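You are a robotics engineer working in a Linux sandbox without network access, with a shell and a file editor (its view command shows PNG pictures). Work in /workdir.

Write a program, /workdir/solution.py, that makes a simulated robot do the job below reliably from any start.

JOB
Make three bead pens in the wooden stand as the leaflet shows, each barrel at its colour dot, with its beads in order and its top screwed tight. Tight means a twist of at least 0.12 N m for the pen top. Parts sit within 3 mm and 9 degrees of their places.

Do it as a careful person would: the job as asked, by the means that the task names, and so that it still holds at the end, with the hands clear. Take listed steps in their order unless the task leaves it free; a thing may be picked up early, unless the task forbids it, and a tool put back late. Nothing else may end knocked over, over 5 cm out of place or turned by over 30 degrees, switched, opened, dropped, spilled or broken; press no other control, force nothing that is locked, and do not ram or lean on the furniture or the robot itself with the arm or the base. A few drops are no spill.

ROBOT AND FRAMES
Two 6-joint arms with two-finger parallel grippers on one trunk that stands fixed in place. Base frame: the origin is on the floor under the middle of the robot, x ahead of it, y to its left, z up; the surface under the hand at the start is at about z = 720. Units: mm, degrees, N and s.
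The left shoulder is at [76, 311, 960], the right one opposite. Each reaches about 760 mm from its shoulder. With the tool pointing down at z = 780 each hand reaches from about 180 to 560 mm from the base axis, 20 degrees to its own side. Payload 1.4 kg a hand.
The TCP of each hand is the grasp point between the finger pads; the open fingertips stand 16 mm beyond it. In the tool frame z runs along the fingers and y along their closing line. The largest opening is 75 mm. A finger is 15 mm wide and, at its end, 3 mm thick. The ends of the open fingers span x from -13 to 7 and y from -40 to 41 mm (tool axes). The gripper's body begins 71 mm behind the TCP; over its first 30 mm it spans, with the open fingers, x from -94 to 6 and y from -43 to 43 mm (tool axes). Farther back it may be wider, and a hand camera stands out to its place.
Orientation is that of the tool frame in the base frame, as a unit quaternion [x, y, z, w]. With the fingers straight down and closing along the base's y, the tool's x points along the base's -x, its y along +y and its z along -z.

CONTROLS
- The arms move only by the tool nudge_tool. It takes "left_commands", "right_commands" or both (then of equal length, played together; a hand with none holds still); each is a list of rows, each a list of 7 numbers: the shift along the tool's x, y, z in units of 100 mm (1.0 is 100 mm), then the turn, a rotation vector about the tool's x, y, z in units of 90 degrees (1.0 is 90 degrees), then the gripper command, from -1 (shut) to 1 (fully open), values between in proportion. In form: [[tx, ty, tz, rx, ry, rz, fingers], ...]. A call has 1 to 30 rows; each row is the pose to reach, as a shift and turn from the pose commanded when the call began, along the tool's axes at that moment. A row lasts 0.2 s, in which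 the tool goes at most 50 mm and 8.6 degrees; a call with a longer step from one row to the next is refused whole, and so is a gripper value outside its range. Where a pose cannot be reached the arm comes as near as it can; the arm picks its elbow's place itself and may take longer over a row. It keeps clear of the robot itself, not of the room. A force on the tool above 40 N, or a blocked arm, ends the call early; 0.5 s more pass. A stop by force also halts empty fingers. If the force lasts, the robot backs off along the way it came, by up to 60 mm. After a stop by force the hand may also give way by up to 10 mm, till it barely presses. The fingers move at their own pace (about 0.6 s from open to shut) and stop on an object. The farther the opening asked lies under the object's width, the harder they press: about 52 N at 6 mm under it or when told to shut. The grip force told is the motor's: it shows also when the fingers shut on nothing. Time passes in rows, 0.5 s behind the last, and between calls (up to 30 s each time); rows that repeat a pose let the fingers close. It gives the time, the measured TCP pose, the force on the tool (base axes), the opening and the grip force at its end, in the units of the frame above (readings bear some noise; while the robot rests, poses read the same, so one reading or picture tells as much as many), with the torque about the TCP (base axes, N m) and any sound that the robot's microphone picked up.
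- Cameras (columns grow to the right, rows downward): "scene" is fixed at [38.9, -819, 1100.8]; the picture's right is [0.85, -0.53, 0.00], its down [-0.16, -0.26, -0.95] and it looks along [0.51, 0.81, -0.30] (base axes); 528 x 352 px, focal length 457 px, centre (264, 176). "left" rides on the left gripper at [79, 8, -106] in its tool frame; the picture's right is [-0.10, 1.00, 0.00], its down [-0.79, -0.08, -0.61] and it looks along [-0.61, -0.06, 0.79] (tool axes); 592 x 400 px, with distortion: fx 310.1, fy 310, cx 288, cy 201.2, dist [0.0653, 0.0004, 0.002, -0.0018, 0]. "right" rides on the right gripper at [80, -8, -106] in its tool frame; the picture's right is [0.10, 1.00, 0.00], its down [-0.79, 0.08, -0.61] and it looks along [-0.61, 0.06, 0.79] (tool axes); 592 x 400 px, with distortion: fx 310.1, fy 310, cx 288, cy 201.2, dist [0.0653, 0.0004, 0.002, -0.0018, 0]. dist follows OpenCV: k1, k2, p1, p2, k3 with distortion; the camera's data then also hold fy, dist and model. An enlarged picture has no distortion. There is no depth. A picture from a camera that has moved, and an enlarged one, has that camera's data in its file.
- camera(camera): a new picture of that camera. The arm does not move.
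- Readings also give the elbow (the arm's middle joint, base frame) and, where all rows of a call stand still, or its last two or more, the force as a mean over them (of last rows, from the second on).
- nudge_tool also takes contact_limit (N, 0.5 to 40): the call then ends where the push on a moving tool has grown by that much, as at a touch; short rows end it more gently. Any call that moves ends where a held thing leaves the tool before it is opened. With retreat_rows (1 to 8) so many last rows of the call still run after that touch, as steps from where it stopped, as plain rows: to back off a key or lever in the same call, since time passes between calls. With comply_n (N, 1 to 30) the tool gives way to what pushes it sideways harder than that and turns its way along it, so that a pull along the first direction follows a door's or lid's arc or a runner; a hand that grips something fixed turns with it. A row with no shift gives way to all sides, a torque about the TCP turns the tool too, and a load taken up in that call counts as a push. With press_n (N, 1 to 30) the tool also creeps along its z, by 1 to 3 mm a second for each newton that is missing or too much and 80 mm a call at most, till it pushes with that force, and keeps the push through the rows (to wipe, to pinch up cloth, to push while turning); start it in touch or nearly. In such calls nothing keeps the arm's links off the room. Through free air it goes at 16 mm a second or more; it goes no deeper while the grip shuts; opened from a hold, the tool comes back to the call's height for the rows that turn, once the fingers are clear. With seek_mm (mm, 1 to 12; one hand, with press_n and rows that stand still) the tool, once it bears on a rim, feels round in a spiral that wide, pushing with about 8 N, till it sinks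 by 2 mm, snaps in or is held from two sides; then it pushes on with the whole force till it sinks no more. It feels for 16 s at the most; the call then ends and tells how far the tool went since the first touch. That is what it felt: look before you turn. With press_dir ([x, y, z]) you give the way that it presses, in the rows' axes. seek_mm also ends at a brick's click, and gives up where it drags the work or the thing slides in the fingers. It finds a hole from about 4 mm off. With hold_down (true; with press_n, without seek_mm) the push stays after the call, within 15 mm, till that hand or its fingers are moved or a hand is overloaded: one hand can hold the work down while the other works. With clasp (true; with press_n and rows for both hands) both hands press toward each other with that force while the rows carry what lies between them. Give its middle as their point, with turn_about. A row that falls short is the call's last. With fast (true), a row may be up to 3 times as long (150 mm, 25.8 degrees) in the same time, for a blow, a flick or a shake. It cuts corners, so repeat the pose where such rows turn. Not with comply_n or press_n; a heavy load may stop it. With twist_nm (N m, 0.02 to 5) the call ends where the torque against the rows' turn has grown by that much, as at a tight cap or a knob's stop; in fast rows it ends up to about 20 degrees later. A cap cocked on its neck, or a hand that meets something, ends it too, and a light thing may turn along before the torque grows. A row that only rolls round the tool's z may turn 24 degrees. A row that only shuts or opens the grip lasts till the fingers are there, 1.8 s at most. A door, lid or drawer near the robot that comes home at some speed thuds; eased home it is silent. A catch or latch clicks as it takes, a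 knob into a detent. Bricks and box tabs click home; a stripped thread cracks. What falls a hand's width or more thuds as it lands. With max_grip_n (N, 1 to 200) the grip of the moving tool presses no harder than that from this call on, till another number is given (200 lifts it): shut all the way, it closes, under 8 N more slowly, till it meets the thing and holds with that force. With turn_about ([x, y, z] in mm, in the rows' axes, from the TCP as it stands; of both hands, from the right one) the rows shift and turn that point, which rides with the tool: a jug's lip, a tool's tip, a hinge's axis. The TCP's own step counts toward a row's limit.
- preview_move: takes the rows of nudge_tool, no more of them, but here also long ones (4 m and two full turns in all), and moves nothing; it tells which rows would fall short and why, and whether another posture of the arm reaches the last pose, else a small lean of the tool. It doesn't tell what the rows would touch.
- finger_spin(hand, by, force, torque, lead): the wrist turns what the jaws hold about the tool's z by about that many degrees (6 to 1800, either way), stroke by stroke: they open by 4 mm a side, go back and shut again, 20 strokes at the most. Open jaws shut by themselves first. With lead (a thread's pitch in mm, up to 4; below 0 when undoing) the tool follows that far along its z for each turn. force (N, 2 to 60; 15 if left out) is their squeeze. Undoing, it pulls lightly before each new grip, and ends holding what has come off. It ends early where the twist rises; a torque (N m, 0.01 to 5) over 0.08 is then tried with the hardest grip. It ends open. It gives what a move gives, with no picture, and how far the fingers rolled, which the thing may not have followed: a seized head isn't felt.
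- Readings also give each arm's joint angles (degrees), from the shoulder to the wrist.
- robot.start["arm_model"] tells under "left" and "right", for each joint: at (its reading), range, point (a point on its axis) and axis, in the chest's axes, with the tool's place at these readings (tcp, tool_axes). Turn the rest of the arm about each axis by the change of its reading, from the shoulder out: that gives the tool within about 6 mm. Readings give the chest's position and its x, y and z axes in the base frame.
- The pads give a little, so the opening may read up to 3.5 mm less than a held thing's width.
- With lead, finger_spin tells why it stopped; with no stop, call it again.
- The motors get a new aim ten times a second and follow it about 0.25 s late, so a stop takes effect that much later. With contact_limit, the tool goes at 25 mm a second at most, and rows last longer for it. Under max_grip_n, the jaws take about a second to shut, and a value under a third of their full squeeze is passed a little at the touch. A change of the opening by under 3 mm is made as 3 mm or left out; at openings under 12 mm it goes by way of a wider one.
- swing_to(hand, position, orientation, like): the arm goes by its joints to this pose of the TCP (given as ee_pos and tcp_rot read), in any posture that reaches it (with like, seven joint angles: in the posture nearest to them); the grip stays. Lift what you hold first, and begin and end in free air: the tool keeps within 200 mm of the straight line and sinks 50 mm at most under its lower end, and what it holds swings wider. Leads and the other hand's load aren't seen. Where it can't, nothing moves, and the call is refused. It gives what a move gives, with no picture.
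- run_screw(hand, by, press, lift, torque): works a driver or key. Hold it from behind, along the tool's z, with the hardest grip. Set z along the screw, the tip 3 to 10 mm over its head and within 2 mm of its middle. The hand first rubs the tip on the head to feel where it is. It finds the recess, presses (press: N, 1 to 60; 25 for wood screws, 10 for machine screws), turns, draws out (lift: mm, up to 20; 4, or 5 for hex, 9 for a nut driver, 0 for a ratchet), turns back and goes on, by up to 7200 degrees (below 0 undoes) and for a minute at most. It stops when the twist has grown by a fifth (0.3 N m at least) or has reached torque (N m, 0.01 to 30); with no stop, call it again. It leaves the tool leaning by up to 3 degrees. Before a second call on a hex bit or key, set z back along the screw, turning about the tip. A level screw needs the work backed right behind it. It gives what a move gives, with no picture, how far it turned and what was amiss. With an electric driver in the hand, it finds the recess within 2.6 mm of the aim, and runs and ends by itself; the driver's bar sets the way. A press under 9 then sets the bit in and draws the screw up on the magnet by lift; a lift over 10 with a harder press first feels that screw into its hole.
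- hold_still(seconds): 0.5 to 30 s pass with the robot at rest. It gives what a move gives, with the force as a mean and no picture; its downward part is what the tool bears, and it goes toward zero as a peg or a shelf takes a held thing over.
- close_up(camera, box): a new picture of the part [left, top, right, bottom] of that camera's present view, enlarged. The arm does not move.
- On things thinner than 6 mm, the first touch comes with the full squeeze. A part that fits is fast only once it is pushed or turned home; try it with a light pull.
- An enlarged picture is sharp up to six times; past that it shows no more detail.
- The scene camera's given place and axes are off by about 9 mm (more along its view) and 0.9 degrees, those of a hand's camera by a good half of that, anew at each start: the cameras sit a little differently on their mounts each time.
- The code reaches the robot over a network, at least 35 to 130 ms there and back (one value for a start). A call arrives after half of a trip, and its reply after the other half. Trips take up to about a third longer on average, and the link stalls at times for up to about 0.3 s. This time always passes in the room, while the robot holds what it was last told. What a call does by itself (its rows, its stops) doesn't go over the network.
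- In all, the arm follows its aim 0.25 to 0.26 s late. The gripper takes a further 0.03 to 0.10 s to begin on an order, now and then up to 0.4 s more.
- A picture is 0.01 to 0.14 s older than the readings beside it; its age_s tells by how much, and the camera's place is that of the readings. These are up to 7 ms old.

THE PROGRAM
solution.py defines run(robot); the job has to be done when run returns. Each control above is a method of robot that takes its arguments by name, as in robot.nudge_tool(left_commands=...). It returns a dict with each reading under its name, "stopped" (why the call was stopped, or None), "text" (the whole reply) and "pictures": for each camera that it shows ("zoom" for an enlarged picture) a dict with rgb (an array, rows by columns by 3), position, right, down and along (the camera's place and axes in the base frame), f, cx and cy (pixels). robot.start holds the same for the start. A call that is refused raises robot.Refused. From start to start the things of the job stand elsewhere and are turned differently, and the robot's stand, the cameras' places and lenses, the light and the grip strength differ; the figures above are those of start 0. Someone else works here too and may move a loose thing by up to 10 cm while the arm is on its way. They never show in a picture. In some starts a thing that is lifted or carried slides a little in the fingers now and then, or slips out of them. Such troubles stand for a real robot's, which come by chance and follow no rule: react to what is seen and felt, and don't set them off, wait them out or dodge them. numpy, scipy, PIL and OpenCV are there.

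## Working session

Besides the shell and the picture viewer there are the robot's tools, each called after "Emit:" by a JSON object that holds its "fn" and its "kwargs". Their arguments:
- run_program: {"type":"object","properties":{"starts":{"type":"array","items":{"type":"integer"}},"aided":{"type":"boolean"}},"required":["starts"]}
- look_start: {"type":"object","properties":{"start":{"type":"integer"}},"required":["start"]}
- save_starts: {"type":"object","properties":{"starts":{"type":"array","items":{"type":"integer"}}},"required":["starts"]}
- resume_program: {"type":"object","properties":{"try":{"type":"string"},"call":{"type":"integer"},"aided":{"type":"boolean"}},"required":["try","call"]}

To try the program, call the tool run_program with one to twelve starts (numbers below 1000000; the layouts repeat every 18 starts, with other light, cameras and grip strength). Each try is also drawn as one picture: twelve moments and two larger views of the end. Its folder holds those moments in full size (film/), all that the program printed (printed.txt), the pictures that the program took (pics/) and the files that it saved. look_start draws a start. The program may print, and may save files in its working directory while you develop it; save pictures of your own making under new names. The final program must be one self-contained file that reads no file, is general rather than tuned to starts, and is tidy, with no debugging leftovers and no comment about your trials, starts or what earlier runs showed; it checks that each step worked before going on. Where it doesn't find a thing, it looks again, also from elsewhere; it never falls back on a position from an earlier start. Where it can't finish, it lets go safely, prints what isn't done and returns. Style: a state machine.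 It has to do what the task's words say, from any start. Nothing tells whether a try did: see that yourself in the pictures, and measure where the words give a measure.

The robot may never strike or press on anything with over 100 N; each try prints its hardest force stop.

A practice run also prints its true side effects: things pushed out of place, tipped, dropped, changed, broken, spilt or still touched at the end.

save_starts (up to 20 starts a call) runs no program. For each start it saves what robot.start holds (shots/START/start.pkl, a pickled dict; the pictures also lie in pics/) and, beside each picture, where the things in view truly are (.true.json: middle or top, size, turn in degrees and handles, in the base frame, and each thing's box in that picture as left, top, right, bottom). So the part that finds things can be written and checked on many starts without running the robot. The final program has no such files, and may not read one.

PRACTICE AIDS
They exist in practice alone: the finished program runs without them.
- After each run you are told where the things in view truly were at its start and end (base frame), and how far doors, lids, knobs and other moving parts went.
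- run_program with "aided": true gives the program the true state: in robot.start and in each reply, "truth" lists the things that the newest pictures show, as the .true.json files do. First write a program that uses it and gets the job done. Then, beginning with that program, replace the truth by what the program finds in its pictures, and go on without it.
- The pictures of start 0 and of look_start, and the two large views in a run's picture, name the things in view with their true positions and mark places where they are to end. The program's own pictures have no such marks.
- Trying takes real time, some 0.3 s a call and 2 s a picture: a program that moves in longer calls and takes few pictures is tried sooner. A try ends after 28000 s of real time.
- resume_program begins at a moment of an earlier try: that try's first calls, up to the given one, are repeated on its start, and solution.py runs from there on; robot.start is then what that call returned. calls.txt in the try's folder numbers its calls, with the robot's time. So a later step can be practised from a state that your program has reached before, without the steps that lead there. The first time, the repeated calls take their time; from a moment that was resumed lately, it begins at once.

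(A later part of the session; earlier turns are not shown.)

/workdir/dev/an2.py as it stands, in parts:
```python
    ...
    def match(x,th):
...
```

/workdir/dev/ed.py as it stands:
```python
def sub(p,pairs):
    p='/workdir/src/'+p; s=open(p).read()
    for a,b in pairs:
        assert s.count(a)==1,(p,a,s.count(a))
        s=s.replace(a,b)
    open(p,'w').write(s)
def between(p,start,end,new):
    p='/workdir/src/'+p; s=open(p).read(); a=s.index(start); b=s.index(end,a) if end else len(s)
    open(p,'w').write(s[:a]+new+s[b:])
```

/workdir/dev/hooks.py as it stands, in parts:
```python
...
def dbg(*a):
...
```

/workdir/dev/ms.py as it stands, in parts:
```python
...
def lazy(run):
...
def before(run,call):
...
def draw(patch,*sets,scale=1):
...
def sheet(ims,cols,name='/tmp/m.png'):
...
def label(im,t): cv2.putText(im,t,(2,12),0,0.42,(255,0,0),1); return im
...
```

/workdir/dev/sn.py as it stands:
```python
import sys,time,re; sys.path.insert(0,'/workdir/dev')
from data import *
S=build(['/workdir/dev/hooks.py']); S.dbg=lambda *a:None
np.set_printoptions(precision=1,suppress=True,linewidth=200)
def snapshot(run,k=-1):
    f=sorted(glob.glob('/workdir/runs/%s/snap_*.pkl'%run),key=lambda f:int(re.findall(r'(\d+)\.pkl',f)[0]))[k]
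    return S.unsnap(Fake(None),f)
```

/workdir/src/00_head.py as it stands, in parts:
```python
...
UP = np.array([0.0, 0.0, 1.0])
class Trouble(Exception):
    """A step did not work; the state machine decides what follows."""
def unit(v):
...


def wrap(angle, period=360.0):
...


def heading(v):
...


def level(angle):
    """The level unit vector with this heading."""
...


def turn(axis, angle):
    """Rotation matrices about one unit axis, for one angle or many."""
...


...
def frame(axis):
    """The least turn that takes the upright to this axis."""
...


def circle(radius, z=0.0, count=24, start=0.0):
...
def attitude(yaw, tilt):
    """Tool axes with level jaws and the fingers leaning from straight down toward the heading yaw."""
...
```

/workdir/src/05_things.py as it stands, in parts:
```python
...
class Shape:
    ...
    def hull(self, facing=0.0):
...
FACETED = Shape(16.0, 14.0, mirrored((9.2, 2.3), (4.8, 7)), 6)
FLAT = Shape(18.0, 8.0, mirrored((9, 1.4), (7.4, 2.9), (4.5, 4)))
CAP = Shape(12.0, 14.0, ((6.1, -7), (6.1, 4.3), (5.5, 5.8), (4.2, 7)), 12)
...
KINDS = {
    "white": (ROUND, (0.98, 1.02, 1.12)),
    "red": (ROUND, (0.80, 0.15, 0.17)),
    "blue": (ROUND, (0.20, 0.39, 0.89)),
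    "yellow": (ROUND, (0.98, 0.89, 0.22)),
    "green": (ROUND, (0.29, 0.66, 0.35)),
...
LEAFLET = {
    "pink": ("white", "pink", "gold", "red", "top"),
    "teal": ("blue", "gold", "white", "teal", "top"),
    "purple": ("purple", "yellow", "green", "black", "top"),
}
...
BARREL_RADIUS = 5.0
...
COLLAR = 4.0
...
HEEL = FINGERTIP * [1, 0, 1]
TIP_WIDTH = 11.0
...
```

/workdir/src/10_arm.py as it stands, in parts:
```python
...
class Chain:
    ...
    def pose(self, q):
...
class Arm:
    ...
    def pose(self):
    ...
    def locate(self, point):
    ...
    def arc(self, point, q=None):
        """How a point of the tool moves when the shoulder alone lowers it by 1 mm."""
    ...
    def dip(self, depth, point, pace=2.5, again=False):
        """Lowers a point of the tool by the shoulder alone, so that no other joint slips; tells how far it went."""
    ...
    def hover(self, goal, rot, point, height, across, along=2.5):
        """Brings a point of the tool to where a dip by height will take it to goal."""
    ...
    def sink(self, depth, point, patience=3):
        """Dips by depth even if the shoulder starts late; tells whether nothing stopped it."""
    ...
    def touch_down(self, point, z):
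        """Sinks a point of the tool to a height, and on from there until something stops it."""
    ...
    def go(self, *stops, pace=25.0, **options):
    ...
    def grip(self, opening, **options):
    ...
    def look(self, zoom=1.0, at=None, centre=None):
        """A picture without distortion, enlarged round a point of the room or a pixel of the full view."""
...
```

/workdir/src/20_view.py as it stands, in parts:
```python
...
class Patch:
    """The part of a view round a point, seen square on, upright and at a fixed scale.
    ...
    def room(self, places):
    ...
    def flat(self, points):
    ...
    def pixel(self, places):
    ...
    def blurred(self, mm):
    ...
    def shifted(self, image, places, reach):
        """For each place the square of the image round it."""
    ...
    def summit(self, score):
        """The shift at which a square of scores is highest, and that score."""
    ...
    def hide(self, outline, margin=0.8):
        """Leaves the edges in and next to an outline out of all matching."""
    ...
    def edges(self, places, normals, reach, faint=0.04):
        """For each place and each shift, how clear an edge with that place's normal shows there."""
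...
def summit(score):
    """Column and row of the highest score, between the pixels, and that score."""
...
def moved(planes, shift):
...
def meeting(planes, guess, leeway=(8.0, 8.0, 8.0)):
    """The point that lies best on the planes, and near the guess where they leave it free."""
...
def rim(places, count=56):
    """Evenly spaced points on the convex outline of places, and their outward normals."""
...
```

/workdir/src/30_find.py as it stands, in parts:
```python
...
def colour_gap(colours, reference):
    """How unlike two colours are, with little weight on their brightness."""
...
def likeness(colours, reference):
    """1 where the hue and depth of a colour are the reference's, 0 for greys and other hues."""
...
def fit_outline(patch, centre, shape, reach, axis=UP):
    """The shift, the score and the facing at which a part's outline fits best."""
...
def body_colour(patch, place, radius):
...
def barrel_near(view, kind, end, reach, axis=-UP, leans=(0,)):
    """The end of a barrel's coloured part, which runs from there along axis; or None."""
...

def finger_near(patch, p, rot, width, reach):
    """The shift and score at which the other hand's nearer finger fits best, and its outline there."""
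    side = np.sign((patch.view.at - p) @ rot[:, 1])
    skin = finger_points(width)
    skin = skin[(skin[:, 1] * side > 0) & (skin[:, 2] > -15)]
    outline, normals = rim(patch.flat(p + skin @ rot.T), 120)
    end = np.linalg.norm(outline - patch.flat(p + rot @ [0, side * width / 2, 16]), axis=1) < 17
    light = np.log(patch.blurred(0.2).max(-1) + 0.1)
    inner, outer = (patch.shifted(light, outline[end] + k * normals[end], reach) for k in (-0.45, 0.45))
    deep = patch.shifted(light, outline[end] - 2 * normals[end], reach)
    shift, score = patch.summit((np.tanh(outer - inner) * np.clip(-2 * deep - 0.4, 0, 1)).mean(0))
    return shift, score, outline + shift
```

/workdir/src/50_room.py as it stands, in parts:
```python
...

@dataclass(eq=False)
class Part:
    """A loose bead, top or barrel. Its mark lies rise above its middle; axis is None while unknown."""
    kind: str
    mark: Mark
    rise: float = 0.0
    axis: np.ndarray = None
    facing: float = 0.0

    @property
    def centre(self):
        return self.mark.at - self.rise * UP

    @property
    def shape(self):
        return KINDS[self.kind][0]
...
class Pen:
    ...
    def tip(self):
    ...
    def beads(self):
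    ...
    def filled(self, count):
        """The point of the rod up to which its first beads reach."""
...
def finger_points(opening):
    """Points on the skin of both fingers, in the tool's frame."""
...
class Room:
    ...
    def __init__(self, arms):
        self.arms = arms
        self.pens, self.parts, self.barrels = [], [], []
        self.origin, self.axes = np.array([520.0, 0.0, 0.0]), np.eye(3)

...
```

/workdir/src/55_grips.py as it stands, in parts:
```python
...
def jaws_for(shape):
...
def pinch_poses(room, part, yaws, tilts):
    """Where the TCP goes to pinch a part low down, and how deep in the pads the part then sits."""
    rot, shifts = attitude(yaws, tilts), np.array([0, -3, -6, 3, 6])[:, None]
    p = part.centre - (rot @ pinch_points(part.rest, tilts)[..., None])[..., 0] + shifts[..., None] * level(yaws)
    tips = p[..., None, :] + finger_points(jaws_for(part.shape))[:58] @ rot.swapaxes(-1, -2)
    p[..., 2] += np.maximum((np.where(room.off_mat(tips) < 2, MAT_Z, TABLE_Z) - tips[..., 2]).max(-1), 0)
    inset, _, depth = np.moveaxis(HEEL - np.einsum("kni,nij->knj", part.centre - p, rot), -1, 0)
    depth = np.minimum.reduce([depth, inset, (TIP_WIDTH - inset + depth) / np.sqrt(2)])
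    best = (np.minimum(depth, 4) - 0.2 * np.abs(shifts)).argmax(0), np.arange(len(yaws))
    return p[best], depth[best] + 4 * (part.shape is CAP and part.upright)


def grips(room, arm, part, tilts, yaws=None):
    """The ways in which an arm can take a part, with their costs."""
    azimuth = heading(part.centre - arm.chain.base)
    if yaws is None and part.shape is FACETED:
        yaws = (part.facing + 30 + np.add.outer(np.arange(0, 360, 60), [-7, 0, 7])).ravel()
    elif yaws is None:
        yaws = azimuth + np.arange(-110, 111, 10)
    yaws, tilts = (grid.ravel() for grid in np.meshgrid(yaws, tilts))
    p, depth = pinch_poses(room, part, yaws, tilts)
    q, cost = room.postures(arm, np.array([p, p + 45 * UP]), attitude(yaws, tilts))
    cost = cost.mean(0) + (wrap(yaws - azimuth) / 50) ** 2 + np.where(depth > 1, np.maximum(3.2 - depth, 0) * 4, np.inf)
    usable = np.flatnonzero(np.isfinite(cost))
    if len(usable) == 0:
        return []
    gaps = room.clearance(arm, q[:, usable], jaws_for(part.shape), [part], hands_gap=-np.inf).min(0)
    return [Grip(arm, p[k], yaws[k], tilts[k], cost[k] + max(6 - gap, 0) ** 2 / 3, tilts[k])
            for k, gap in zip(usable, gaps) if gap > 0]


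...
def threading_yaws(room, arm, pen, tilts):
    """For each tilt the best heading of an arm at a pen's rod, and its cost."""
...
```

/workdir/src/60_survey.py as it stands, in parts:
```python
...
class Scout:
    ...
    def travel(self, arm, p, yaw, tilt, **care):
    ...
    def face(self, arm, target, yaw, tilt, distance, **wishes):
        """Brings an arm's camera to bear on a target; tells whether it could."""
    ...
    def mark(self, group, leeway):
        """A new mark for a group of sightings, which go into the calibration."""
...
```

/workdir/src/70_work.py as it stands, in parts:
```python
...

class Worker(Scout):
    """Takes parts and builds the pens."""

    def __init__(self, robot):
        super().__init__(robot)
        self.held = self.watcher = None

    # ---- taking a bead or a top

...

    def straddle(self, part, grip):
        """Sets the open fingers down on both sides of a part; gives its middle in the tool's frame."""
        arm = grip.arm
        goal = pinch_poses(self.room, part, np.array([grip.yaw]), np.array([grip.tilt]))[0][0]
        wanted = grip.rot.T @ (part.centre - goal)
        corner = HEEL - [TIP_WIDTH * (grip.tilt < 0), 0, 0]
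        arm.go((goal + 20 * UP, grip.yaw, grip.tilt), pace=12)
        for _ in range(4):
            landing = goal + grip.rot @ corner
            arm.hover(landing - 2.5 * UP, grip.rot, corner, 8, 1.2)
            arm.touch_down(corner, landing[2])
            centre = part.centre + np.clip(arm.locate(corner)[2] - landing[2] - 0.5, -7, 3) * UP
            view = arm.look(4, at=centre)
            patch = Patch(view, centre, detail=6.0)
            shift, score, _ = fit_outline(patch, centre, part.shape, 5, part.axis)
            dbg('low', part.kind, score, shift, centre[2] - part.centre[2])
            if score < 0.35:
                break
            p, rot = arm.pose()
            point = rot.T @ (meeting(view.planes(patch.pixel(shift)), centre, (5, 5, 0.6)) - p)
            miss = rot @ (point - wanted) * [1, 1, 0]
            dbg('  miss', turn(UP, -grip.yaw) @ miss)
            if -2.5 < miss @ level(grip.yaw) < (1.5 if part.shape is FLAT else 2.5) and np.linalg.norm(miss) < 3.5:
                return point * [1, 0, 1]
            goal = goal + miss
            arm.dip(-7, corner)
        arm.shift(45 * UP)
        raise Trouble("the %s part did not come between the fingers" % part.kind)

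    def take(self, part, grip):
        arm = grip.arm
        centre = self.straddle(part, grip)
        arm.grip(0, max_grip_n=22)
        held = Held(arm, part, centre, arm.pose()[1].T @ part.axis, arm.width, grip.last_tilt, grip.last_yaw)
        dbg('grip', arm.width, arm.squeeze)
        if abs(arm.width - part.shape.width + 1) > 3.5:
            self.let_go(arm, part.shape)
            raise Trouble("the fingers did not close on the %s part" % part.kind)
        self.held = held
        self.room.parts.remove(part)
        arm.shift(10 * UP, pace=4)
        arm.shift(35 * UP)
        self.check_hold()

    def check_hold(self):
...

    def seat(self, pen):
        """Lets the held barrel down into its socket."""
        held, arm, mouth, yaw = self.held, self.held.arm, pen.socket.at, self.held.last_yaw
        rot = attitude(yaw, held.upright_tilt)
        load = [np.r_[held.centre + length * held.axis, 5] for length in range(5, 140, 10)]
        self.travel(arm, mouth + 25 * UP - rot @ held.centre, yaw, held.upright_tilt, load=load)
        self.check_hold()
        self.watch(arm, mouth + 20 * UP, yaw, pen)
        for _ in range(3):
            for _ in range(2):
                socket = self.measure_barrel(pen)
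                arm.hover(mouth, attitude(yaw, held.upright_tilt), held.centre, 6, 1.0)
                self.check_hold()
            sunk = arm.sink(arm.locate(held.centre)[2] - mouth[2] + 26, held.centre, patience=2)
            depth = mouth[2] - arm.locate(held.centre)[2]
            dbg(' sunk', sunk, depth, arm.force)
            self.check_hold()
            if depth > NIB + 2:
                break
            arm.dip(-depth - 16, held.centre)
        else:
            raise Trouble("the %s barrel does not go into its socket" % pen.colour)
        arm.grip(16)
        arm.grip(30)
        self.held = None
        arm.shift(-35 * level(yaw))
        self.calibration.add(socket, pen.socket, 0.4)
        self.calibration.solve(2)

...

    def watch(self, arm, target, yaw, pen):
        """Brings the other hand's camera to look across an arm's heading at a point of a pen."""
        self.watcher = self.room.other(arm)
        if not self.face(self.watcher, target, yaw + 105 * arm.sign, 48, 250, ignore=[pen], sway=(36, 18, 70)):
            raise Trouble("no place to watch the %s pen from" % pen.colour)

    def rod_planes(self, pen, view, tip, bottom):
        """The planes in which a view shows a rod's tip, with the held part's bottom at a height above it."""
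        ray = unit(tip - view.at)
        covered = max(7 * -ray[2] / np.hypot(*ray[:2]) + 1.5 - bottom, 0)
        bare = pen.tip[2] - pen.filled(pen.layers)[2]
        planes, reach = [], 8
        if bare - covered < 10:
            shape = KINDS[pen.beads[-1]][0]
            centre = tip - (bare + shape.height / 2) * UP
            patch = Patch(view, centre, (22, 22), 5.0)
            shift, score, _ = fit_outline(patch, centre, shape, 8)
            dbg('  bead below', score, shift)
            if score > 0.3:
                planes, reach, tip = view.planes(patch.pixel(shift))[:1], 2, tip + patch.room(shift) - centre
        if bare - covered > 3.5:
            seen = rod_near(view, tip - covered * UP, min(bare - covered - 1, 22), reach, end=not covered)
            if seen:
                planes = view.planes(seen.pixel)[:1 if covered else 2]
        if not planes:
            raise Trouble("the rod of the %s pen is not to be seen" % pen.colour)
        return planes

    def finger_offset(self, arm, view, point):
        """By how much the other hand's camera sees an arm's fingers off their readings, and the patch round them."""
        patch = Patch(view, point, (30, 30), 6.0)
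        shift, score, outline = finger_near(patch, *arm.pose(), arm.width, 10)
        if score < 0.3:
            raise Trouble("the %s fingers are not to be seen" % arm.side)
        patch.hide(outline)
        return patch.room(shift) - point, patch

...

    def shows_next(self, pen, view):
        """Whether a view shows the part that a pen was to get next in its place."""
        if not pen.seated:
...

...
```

View /tmp/m.png

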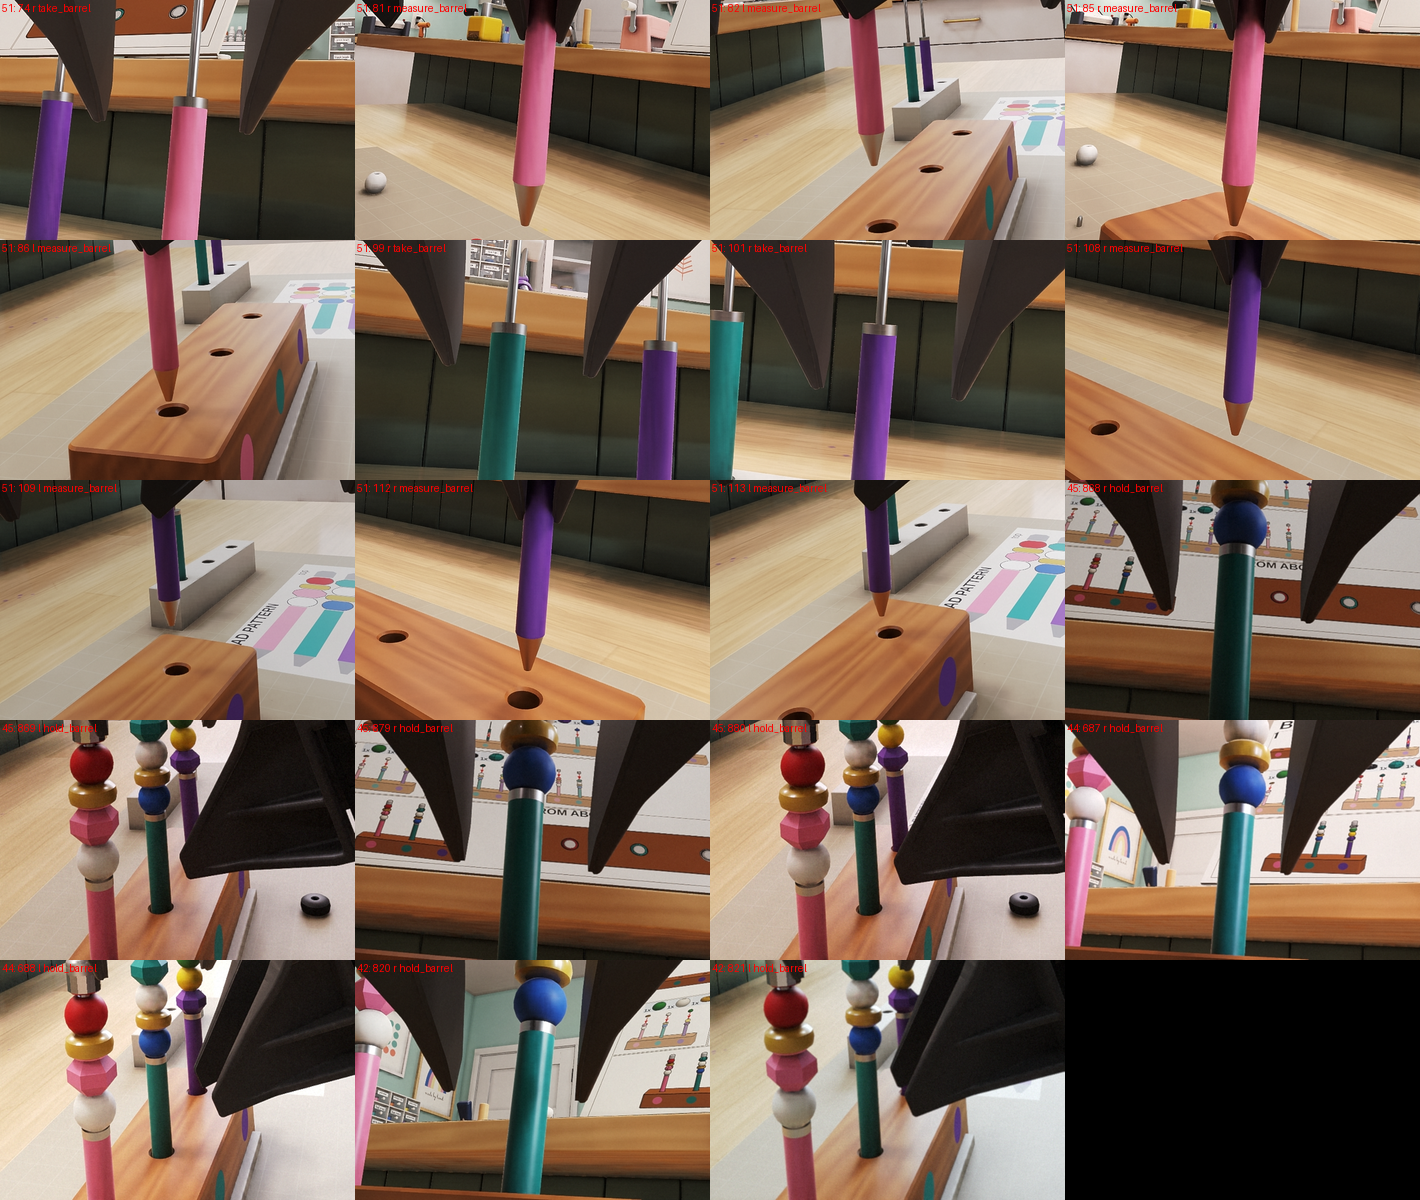

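```bash
cd /workdir; cat > /tmp/e2.py <<'EOF'
import sys; sys.path.insert(0,'/workdir/dev')
from ed import *
between('70_work.py','    def straddle(','    def take(self','''    def straddle(self, part, grip):
        """Sets the open fingers down on both sides of a part; gives its middle in the tool's frame."""
        arm = grip.arm
        goal = pinch_poses(self.room, part, np.array([grip.yaw]), np.array([grip.tilt]))[0][0]
        wanted = grip.rot.T @ (part.centre - goal)
        corner = HEEL - [TIP_WIDTH * (grip.tilt < 0), 0, 0]
        landing = goal + grip.rot @ corner
        arm.go((goal + 20 * UP, grip.yaw, grip.tilt), pace=12)
        arm.hover(landing - 2.5 * UP, grip.rot, corner, 8, 1.2)
        for attempt in range(4):
            arm.touch_down(corner, landing[2])
            landed = arm.locate(corner)
            centre = part.centre + np.clip(landed[2] - landing[2] - 0.5, -7, 3) * UP
            view = arm.look(4, at=centre)
            patch = Patch(view, centre, detail=6.0)
            shift, score, _ = fit_outline(patch, centre, part.shape, 5, part.axis)
            dbg('low', part.kind, score, shift, centre[2] - part.centre[2])
            if score < 0.35:
                break
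            p, rot = arm.pose()
            point = rot.T @ (meeting(view.planes(patch.pixel(shift)), centre, (5, 5, 0.6)) - p)
            miss = rot @ (point - wanted) * [1, 1, 0]
            dbg('  miss', turn(UP, -grip.yaw) @ miss)
            ahead, leeway = miss @ level(grip.yaw), 0.25 * attempt
            if -2.5 - leeway < ahead < (1.5 if part.shape is FLAT else 2.5) + leeway and np.linalg.norm(miss) < 3.5:
                return point * [1, 0, 1]
            arm.dip(-5, corner)
            arm.hover(landed + miss, grip.rot, corner, 3, 1.0, 1.5)
        arm.shift(45 * UP)
        raise Trouble("the %s part did not come between the fingers" % part.kind)

''')
sub('70_work.py',[
('''        arm = grip.arm
        centre = self.straddle(part, grip)
''','''        arm = grip.arm
        self.room.tried.append(grip)
        centre = self.straddle(part, grip)
'''),
('''        self.watch(arm, mouth + 20 * UP, yaw, pen)
''','''        self.watch(arm, mouth + 20 * UP, yaw, pen, swing)
'''),
('def seat(self, pen):','def seat(self, pen, swing):'),
('''class Worker(Scout):''','''@dataclass
class Sight:
    """A rod's tip as the watching hand sees it, and by how much that hand sees the other off its readings."""
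    tip: np.ndarray
    offset: np.ndarray
    doubt: float
    part_seen: bool = False

    @property
    def target(self):
        """The tip for the hand that holds the part."""
        return self.tip - self.offset


class Worker(Scout):'''),
])
between('70_work.py','    def watch(','    def rod_planes','''    def watch(self, arm, target, yaw, pen, swing):
        """Brings the other hand's camera to look at a point of a pen, swung round from an arm's heading."""
        self.watcher = self.room.other(arm)
        if not self.face(self.watcher, target, yaw + swing * arm.sign, 48, 250, ignore=[pen], sway=(30, 18, 70)):
            raise Trouble("no place to watch the %s pen from" % pen.colour)

''')
between('70_work.py','    def finger_offset(','    def shows_next','''    def find_held(self, sight, own, side):
        """Finds the held part along the ray of its own hand's picture, by the picture from the side."""
        held, arm, shape = self.held, self.held.arm, self.held.part.shape
        p, rot = arm.pose()
        centre, axis = p + rot @ held.centre, rot @ held.axis
        patch = Patch(own, centre, detail=6.0)
        shift, score, _ = fit_outline(patch, centre, shape, 5, axis)
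        planes = own.planes(patch.pixel(shift)) if score > 0.35 else []
        centre = meeting(planes + [(rot[:, 1], centre)], centre, (1.5, 1.5, 2.5))
        patch = Patch(side, centre + sight.offset, (30, 30), 6.0)
        found, fingers, outline = fingers_near(patch, p + sight.offset, rot, arm.width, 2 * sight.doubt)
        if fingers > 0.3:
            sight.offset, sight.doubt = sight.offset + patch.room(found) - patch.point, 1.0
            patch.hide(outline)
        ray, seen_at = unit(centre - own.at), centre + sight.offset
        slide = patch.flat(seen_at + ray) - patch.flat(seen_at)
        weight = np.linalg.inv(3.5 ** 2 * np.outer(slide, slide) + sight.doubt ** 2 * np.eye(2))
        shift, share = outline_near(patch, seen_at, shape, axis, weight)
        sight.part_seen = share > 0.25
        dbg('  held own %.2f fingers %.2f' % (score, fingers), found, 'arc %.2f' % share, shift, 'depth %.1f' % (3.5 ** 2 * slide @ weight @ shift))
        if sight.part_seen:
            centre = centre + 3.5 ** 2 * (slide @ weight @ shift) * ray
            sight.offset, sight.doubt = patch.room(patch.flat(seen_at) + shift) - centre, 1.0
        elif sight.doubt > 1.5:
            raise Trouble("the %s hand is not to be seen from the side" % arm.side)
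        held.centre = rot.T @ (centre - p)
        sight.doubt = 1.5

    def measure(self, pen, sight):
        """Finds the held part and the rod's tip in both hands' pictures."""
        held, arm, half = self.held, self.held.arm, self.held.part.shape.height / 2
        middle = (arm.locate(held.centre) + sight.target - 6 * UP) / 2
        own, side = arm.look(3.5, at=middle), self.watcher.look(4.2, at=middle + sight.offset)
        old = held.centre
        self.find_held(sight, own, side)
        bottom = arm.locate(held.centre)[2] - half - sight.target[2]
        planes = self.rod_planes(pen, side, sight.tip, bottom)
        planes += moved(self.rod_planes(pen, own, sight.target, bottom)[:1], sight.offset)
        sight.tip = meeting(planes, sight.tip)
        dbg('  measure', sight.offset, 'hold', held.centre - old, 'tip', sight.tip - pen.tip, 'rel', arm.locate(held.centre) - sight.target - half * UP)

    def line_up(self, pen, rot, sight, search):
        """Brings the held part's bore over a rod's tip."""
        held, arm = self.held, self.held.arm
        for attempt in range(4):
            self.measure(pen, sight)
            goal = sight.target + search + (held.part.shape.height / 2 - 0.5) * UP
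            out = arm.locate(held.centre) - goal
            miss = np.linalg.norm(out + out[2] * arm.arc(held.centre))
            if 1.5 < out[2] < 8 and miss < 0.5 + 0.25 * attempt:
                return
            ok = arm.hover(goal, rot, held.centre, 5, 0.45, 1.5)
            dbg('  hover', ok, 'was %.1f' % miss)
            self.check_hold()

    def thread(self, pen, swing):
        """Puts the held bead or top on a pen's rod, and lets go once the rod is seen to be in it."""
        held, arm, shape = self.held, self.held.arm, self.held.part.shape
        half, tilt = shape.height / 2, held.upright_tilt
        depth, enough = (5.5, 3.2) if shape is CAP else (11.0, 7.0)
        yaw = threading_yaws(self.room, arm, pen, [tilt])[tilt][0]
        rot, sight = attitude(yaw, tilt), Sight(pen.tip, np.zeros(3), 5.0)
        self.travel(arm, pen.tip + (half + 28) * UP - rot @ held.centre, yaw, tilt, load=[np.r_[held.centre, 9]])
        self.check_hold()
        arm.hover(pen.tip + half * UP, rot, held.centre, 11, 3.0, 3.0)
        self.watch(arm, pen.tip, yaw, pen, swing)
        for search in (0, 0, 1.2, -1.2):
            self.line_up(pen, rot, sight, search * level(yaw + 90 * (swing > 90)))
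            ok = arm.sink(arm.locate(held.centre)[2] - half - sight.target[2] + depth, held.centre)
            dbg(' sunk', ok, arm.force)
            self.check_hold()
            self.measure(pen, sight)
            miss = sight.target + half * UP - arm.locate(held.centre)
            if np.hypot(*miss[:2]) < 3.5 and miss[2] > enough:
                break
            arm.dip(-miss[2] - 11, held.centre)
        else:
            raise Trouble("the %s part does not go on the %s pen" % (held.part.kind, pen.colour))
        arm.grip(jaws_for(shape) + 2)
        self.held = None
        arm.shift(30 * UP - 15 * level(yaw))

''')
between('30_find.py','def finger_near(',None,'''def fingers_near(patch, p, rot, width, reach):
    """The shift and score at which the other hand's fingers fit best, and the nearer one's outline there."""
    skin = finger_points(width)
    skin = skin[skin[:, 2] > -15]
    near = np.sign((patch.view.at - p) @ rot[:, 1])
    rims = [rim(patch.flat(p + skin[skin[:, 1] * side > 0] @ rot.T), 120) for side in (near, -near)]
    places, normals = [], []
    for side, (outline, outward), (other, _) in zip((near, -near), rims, rims[::-1]):
        free = np.array([cv2.pointPolygonTest(np.float32(other), tuple(place), True) < -1 for place in outline])
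        free &= np.linalg.norm(outline - patch.flat(p + rot @ [0, side * width / 2, 16]), axis=1) < 17
        places, normals = places + list(outline[free]), normals + list(outward[free])
    places, normals = np.array(places), np.array(normals)
    light = np.log(patch.blurred(0.2).max(-1) + 0.1)
    inner, outer, deep = (patch.shifted(light, places + k * normals, reach) for k in (-0.45, 0.45, -2))
    shift, score = patch.summit((np.tanh(outer - inner) * np.clip(-2 * deep - 0.4, 0, 1)).mean(0))
    return shift, score, rims[0][0] + shift


def outline_near(patch, centre, shape, axis, weight):
    """The shift and score of a part's outline, where a shift counts against it by a 2 x 2 weight."""
    reach, fits = 10, []
    right, up = np.meshgrid(*(sense * np.linspace(-reach, reach, 2 * int(reach * patch.detail) + 1) for sense in (1, -1)))
    unlikely = 0.015 * (weight[0, 0] * right ** 2 + 2 * weight[0, 1] * right * up + weight[1, 1] * up ** 2)
    for facing in np.arange(0, 60, 10) if shape is FACETED else [0]:
        outline = rim(patch.flat(centre + shape.hull(facing) @ frame(axis).T))
        fits.append(patch.summit(patch.edges(*outline, reach).mean(0) - unlikely))
    return max(fits, key=lambda fit: fit[1])
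''')
sub('50_room.py',[('self.pens, self.parts, self.barrels = [], [], []','self.pens, self.parts, self.barrels, self.tried = [], [], [], []')])
sub('55_grips.py',[
('+ 4 * (part.shape is CAP','+ 2.5 * (part.shape is CAP'),
('''    usable = np.flatnonzero(np.isfinite(cost))
''','''    for old in room.tried:
        unlike = np.linalg.norm(np.c_[p - old.p, wrap(yaws - old.yaw), 1.5 * (tilts - old.tilt)], axis=1) / 25
        cost += 12 * (old.arm is arm) * np.exp(-unlike ** 2)
    usable = np.flatnonzero(np.isfinite(cost))
'''),
])
EOF
python3 /tmp/e2.py; sed -n '/def shows_next/,/# ---- screwing/p' src/70_work.py; grep -h " check " runs/035_*/dbg.txt | awk '$2=="check"{print $4, $(NF-2), $NF}' | sort -n | head -12
```

```text
    def shows_next(self, pen, view):
        """Whether a view shows the part that a pen was to get next in its place."""
        if not pen.seated:
            return barrel_near(view, pen.colour, pen.neck, 8) is not None
        kind = LEAFLET[pen.colour][pen.layers]
        shape = KINDS[kind][0]
        centre = pen.crown if shape is CAP else pen.filled(pen.layers) + shape.height / 2 * UP
        patch = Patch(view, centre, (22, 22), 5.0)
        shift, score, _ = fit_outline(patch, centre, shape, 6)
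        gap = colour_gap(body_colour(patch, shift, 0.4 * shape.width), KINDS[kind][1])
        rod = rod_near(view, centre + (shape.height / 2 - 3) * UP, shape.height - 4, 6, end=False)
        dbg('check', kind, score, shift, 'gap', gap, 'rod', rod and rod.score)
        return score > 0.28 and gap < 0.7

    # ---- screwing
0.22 0.14 None
0.24 0.30 0.47
0.26 0.59 0.54
0.30 0.56 0.78
0.31 0.35 0.44
0.35 0.19 0.43
0.39 0.07 None
0.46 0.12 0.54
0.49 0.02 0.32
0.50 0.29 0.42
0.55 0.19 None
0.58 0.23 None
```

```bash
cd /workdir; python3 - <<'EOF'
import sys; sys.path.insert(0,'/workdir/dev')
from ed import *
sub('70_work.py',[('arm.width, 2 * sight.doubt)','arm.width, min(2 + 2 * sight.doubt, 10))')])
EOF
cat > /tmp/t4.py <<'EOF'
import sys; sys.path.insert(0,'/workdir/dev')
from ms import *
import copy
def test(pen,view):
    kinds=S.LEAFLET[pen.colour][:pen.layers+1]; shape=S.KINDS[kinds[-1]][0]
    centre=pen.crown if shape is S.CAP else pen.filled(pen.layers)+shape.height/2*S.UP
    patch=S.Patch(view,centre,(22,34),5.0)
    if pen.layers:
        below=S.KINDS[kinds[-2]][0]; hull=pen.filled(pen.layers)-below.height/2*S.UP+below.hull()
    else: hull=pen.neck+np.vstack([S.circle(5,z) for z in (4,-14)])
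    both=[S.rim(patch.flat(h)) for h in (hull,centre+shape.hull())]
    shift,joint=patch.match(np.vstack([b[0] for b in both]),np.vstack([b[1] for b in both]),8)
    at=patch.room(shift); fine,score,_=S.fit_outline(patch,at,shape,1.5)
    gap=S.colour_gap(S.body_colour(patch,shift+fine,0.4*shape.width),S.KINDS[kinds[-1]][1])
    return kinds[-1],score,gap,joint,shift,patch,both
R=[]
for d in sorted(glob.glob('/workdir/runs/035_*'))+sorted(glob.glob('/workdir/runs/034_*')):
    run=os.path.basename(d); L,V,view=lazy(run)
    st={int(l.split()[0]):l.split()[3:5] for l in open(d+'/dbg.txt') if 'STATE check' in l}
    for c in V:
        if V[c][1]['tag']!='check': continue
        k=max(n for n in st if n<c); col,kind=st[k]
        j=before(run,c); pen=next(p for p in j.room.pens if p.colour==col); v=view(c)
        if kind!='barrel':
            R.append((run[-2:],c,'pos')+test(pen,v)); pen.layers+=1
        if pen.layers<5: R.append((run[-2:],c,'neg')+test(pen,v))
pickle.dump([r[:8] for r in R],open('/tmp/chk.pkl','wb'))
P=[r for r in R if r[2]=='pos']; N=[r for r in R if r[2]=='neg']; f=lambda r:r[4]-r[5]*0.6
print(len(P),len(N)); P.sort(key=f); N.sort(key=f,reverse=True)
for r in P[:12]+N[:8]: print(r[:4],'%.2f gap %.2f joint %.2f'%r[4:7],r[7])
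sheet([label(draw(r[8],(r[9][1][0]+r[7],(255,0,0))),'%s %d %s'%(r[0],r[1],r[3])) for r in P[:12]+N[:6]],6)
EOF
python3 /tmp/t4.py
```

```text
148 131
('49', 457, 'pos', 'red') 0.12 gap 1.00 joint 0.35 [-1.4 -3.3]
('47', 543, 'pos', 'red') 0.13 gap 0.98 joint 0.38 [0.4 1.2]
('52', 423, 'pos', 'red') 0.18 gap 1.03 joint 0.39 [ 3.9 -5.3]
('44', 397, 'pos', 'red') 0.16 gap 0.99 joint 0.38 [-2.4 -2.2]
('42', 422, 'pos', 'red') 0.15 gap 0.97 joint 0.38 [-2.7 -1.8]
('44', 248, 'pos', 'yellow') 0.13 gap 0.92 joint 0.32 [3.  1.8]
('53', 435, 'pos', 'red') 0.17 gap 0.98 joint 0.41 [-1.1 -1. ]
('41', 461, 'pos', 'red') 0.16 gap 0.95 joint 0.37 [-0.6 -3.2]
('49', 296, 'pos', 'yellow') 0.15 gap 0.91 joint 0.28 [0.2 0.1]
('53', 474, 'pos', 'teal') 0.17 gap 0.92 joint 0.41 [5.  3.2]
('38', 532, 'pos', 'teal') 0.17 gap 0.92 joint 0.46 [ 4.4 -1.3]
('45', 442, 'pos', 'red') 0.18 gap 0.93 joint 0.40 [-0.7 -1. ]
('53', 435, 'neg', 'top') 0.34 gap 0.07 joint 0.23 [ 4.2 -8. ]
('49', 494, 'neg', 'top') 0.35 gap 0.10 joint 0.22 [-2.8 -8. ]
('45', 565, 'neg', 'top') 0.42 gap 0.22 joint 0.28 [ 2.4 -2.4]
('45', 472, 'neg', 'top') 0.37 gap 0.14 joint 0.24 [-4.9 -7.7]
('49', 457, 'neg', 'top') 0.32 gap 0.08 joint 0.24 [ 6.4 -7.6]
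('42', 452, 'neg', 'top') 0.34 gap 0.13 joint 0.23 [-4.1 -7.3]
('49', 536, 'neg', 'top') 0.35 gap 0.15 joint 0.26 [ 3.6 -5. ]
('47', 147, 'neg', 'white') 0.43 gap 0.29 joint 0.39 [1.8 8. ]
```

View /tmp/m.png

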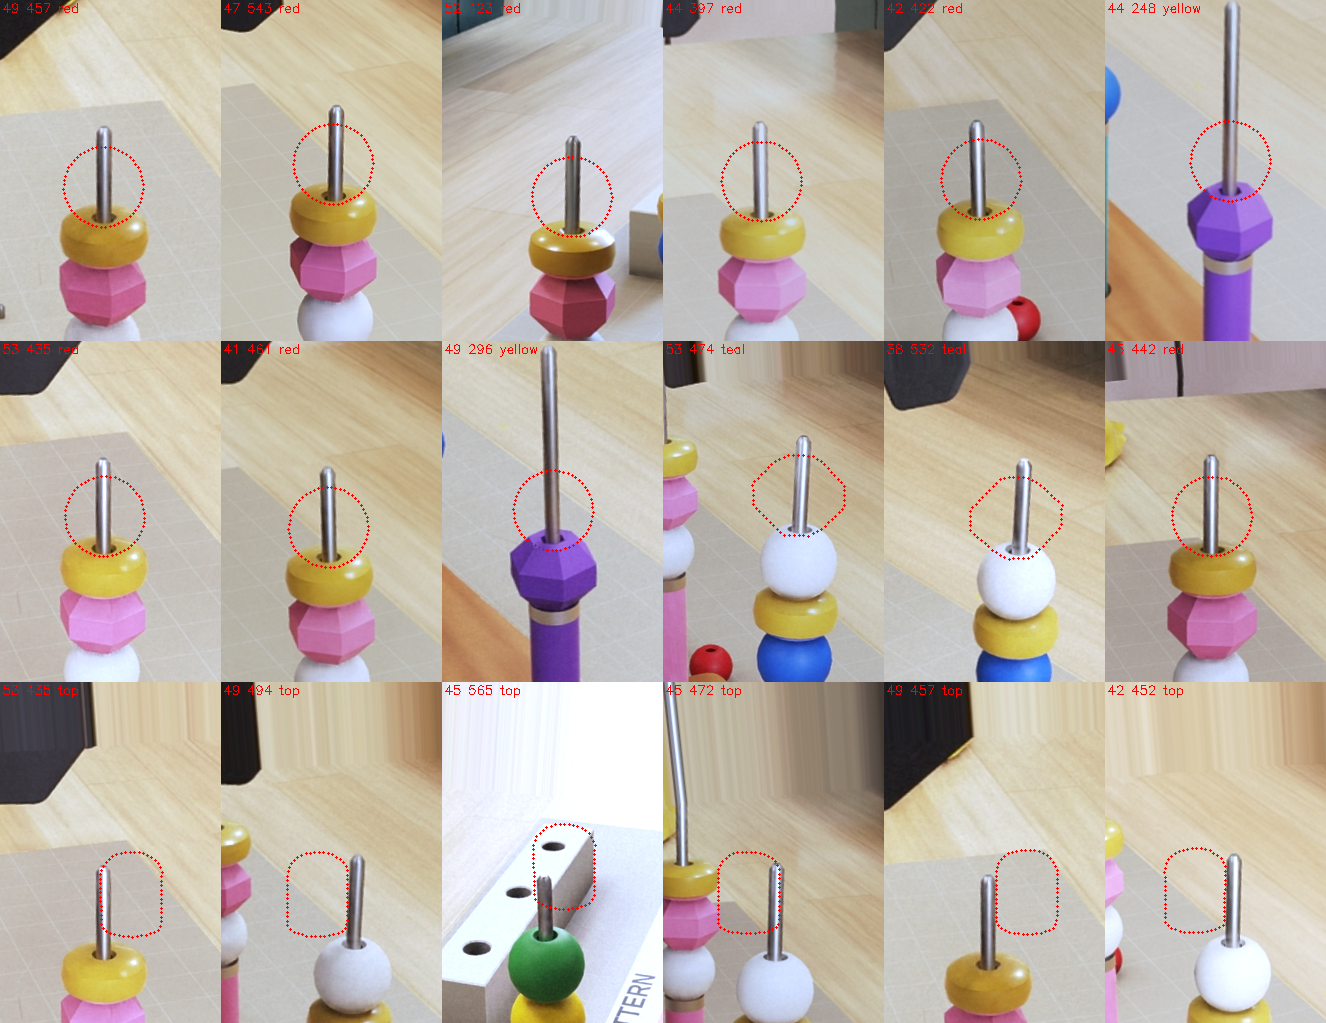

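```bash
cd /workdir; sed -i 's/j=before(run,c);/j=before(run,c-1);/' /tmp/t4.py; python3 /tmp/t4.py
```

```text
148 158
('36', 476, 'pos', 'green') 0.14 gap 0.54 joint 0.44 [-2.6 -5.1]
('45', 562, 'pos', 'green') 0.20 gap 0.58 joint 0.44 [-0.4  3.2]
('41', 770, 'pos', 'top') 0.16 gap 0.17 joint 0.42 [-8.  -2.2]
('41', 773, 'pos', 'top') 0.37 gap 0.07 joint 0.49 [-1.5 -2.7]
('38', 720, 'pos', 'black') 0.53 gap 0.24 joint 0.60 [-1.5  6. ]
('52', 669, 'pos', 'top') 0.59 gap 0.23 joint 0.64 [ 6.2 -4.9]
('38', 956, 'pos', 'top') 0.66 gap 0.34 joint 0.55 [2.1 2. ]
('41', 847, 'pos', 'top') 0.59 gap 0.20 joint 0.54 [-5.   0.5]
('49', 390, 'pos', 'gold') 0.65 gap 0.24 joint 0.65 [ 3.6 -0. ]
('52', 629, 'pos', 'top') 0.66 gap 0.25 joint 0.62 [ 6.4 -4.8]
('36', 349, 'pos', 'gold') 0.62 gap 0.19 joint 0.64 [ 1.  -3.6]
('49', 457, 'pos', 'gold') 0.67 gap 0.26 joint 0.61 [-1.6 -3.6]
('47', 147, 'neg', 'white') 0.43 gap 0.29 joint 0.39 [1.6 8. ]
('38', 422, 'neg', 'white') 0.26 gap 0.03 joint 0.42 [-0.5  1.8]
('39', 104, 'neg', 'white') 0.26 gap 0.09 joint 0.37 [-4.1  0.4]
('36', 102, 'neg', 'white') 0.28 gap 0.14 joint 0.43 [-0.6 -5.9]
('42', 116, 'neg', 'white') 0.20 gap 0.03 joint 0.39 [-0.4 -6.8]
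('41', 101, 'neg', 'white') 0.19 gap 0.04 joint 0.40 [-0.1 -3.4]
('49', 390, 'neg', 'white') 0.22 gap 0.10 joint 0.39 [3.7 0.1]
('36', 349, 'neg', 'white') 0.29 gap 0.23 joint 0.39 [ 1.1 -3.8]
```

View /tmp/m.png

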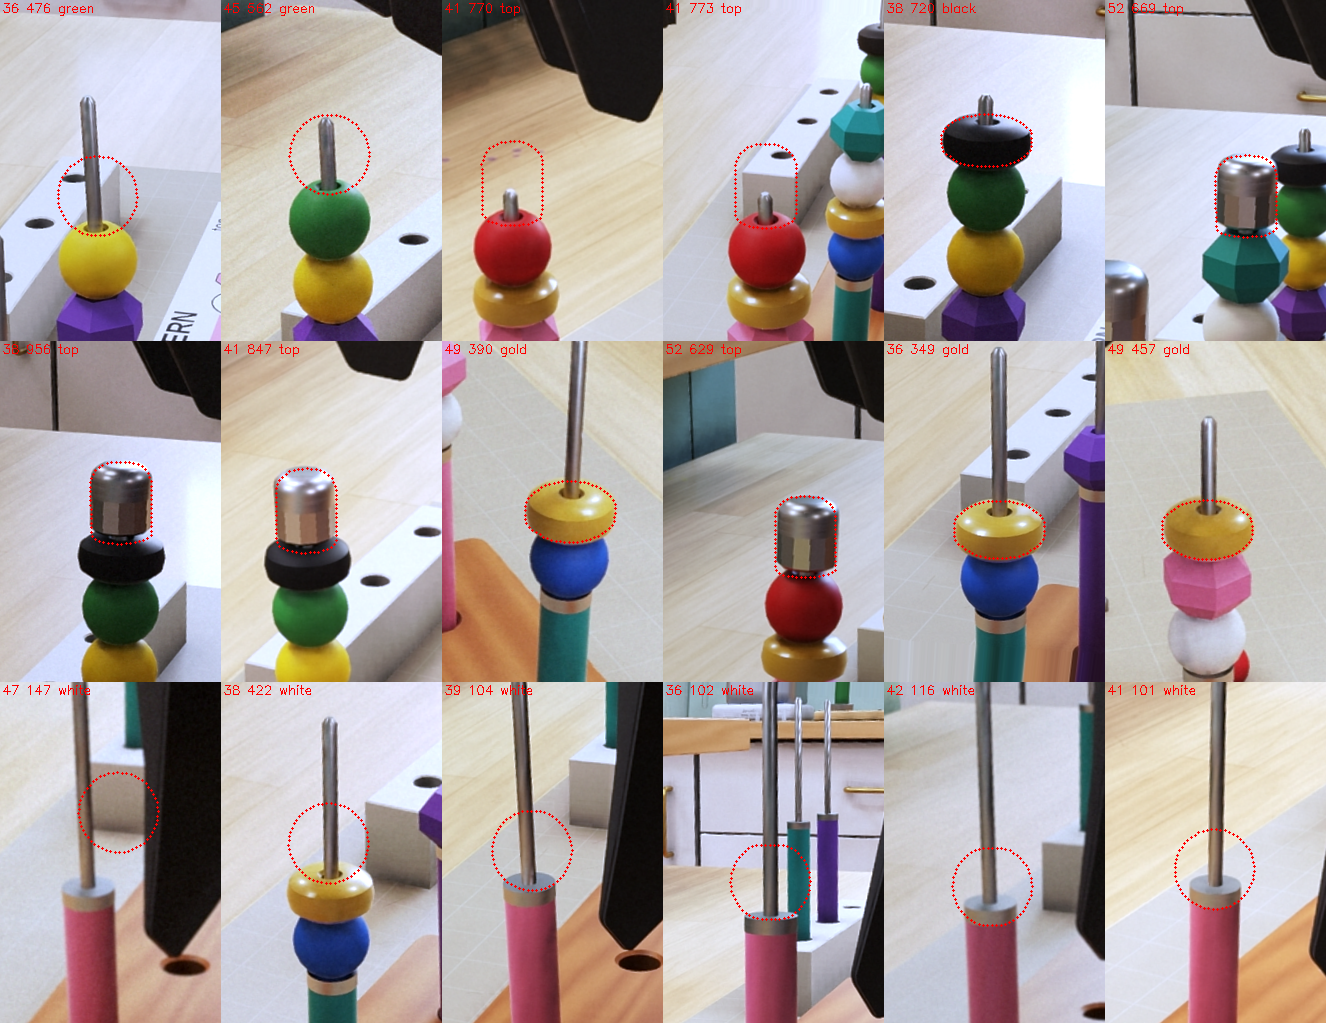

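```bash
cd /workdir; python3 - <<'EOF'
import sys; sys.path.insert(0,'/workdir/dev')
from ed import *
between('70_work.py','        kind = LEAFLET[pen.colour][pen.layers]\n        shape = KINDS[kind][0]\n        centre = pen.crown','    # ---- screwing','''        shape, colour = KINDS[LEAFLET[pen.colour][pen.layers]]
        centre = pen.crown if shape is CAP else pen.filled(pen.layers) + shape.height / 2 * UP
        if pen.layers:
            last = KINDS[pen.beads[-1]][0]
            below = pen.filled(pen.layers) - last.height / 2 * UP + last.hull()
        else:
            below = pen.neck + np.vstack([circle(BARREL_RADIUS, z) for z in (COLLAR, -14)])
        patch = Patch(view, centre, (22, 34), 5.0)
        rims = [rim(patch.flat(hull)) for hull in (below, centre + shape.hull())]
        place, _ = patch.match(*np.concatenate(rims, 1), 9)
        shift, score, _ = fit_outline(patch, patch.room(place), shape, 1.5)
        gap = colour_gap(body_colour(patch, place + shift, 0.4 * shape.width), colour)
        dbg('check', LEAFLET[pen.colour][pen.layers], score, place, 'gap', gap)
        return score > 0.46 and gap < 0.45

''')
EOF
cat > /tmp/t5.py <<'EOF'
import sys; sys.path.insert(0,'/workdir/dev')
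from ms import *
ims=[]
for run,c,what in (('035_start51',99,'rack'),('035_start45',868,'pen'),('035_start45',869,'pen'),('035_start45',879,'pen'),('035_start44',687,'pen')):
    L,V,view=lazy(run); v=view(c); j=before(run,c-1)
    end=next(b for b in j.room.barrels if b.kind=='teal').mark.at if what=='rack' else j.room.pens[1].neck
    patch=S.Patch(v,end,(20,42)); like=S.likeness(patch.blurred(0.15),S.KINDS['teal'][1])
    s=S.barrel_near(v,'teal',end,8); print(run,c,s and s.score,v.arm.white,patch.image[230,80],patch.image[230,20])
    ims+=[draw(patch,(np.zeros(2),(255,0,0))),np.uint8(np.dstack([like]*3)*255)]
sheet(ims,10)
EOF
python3 /tmp/t5.py
```

```text
035_start51 99 0.9301479 [206. 189. 168.] [0.3 0.3 0.2] [0.2 0.3 0.2]
035_start45 868 0.6069325 [190. 175. 153.] [0.1 0.3 0.4] [1.  1.  1.1]
035_start45 869 None [191. 171. 149.] [0.1 0.2 0.2] [1. 1. 1.]
035_start45 879 0.64239407 [190. 175. 153.] [0.2 0.4 0.5] [1.1 1.1 1.2]
035_start44 687 0.73048013 [246. 228. 207.] [0.6 0.9 1. ] [0.9 1.  1. ]
```

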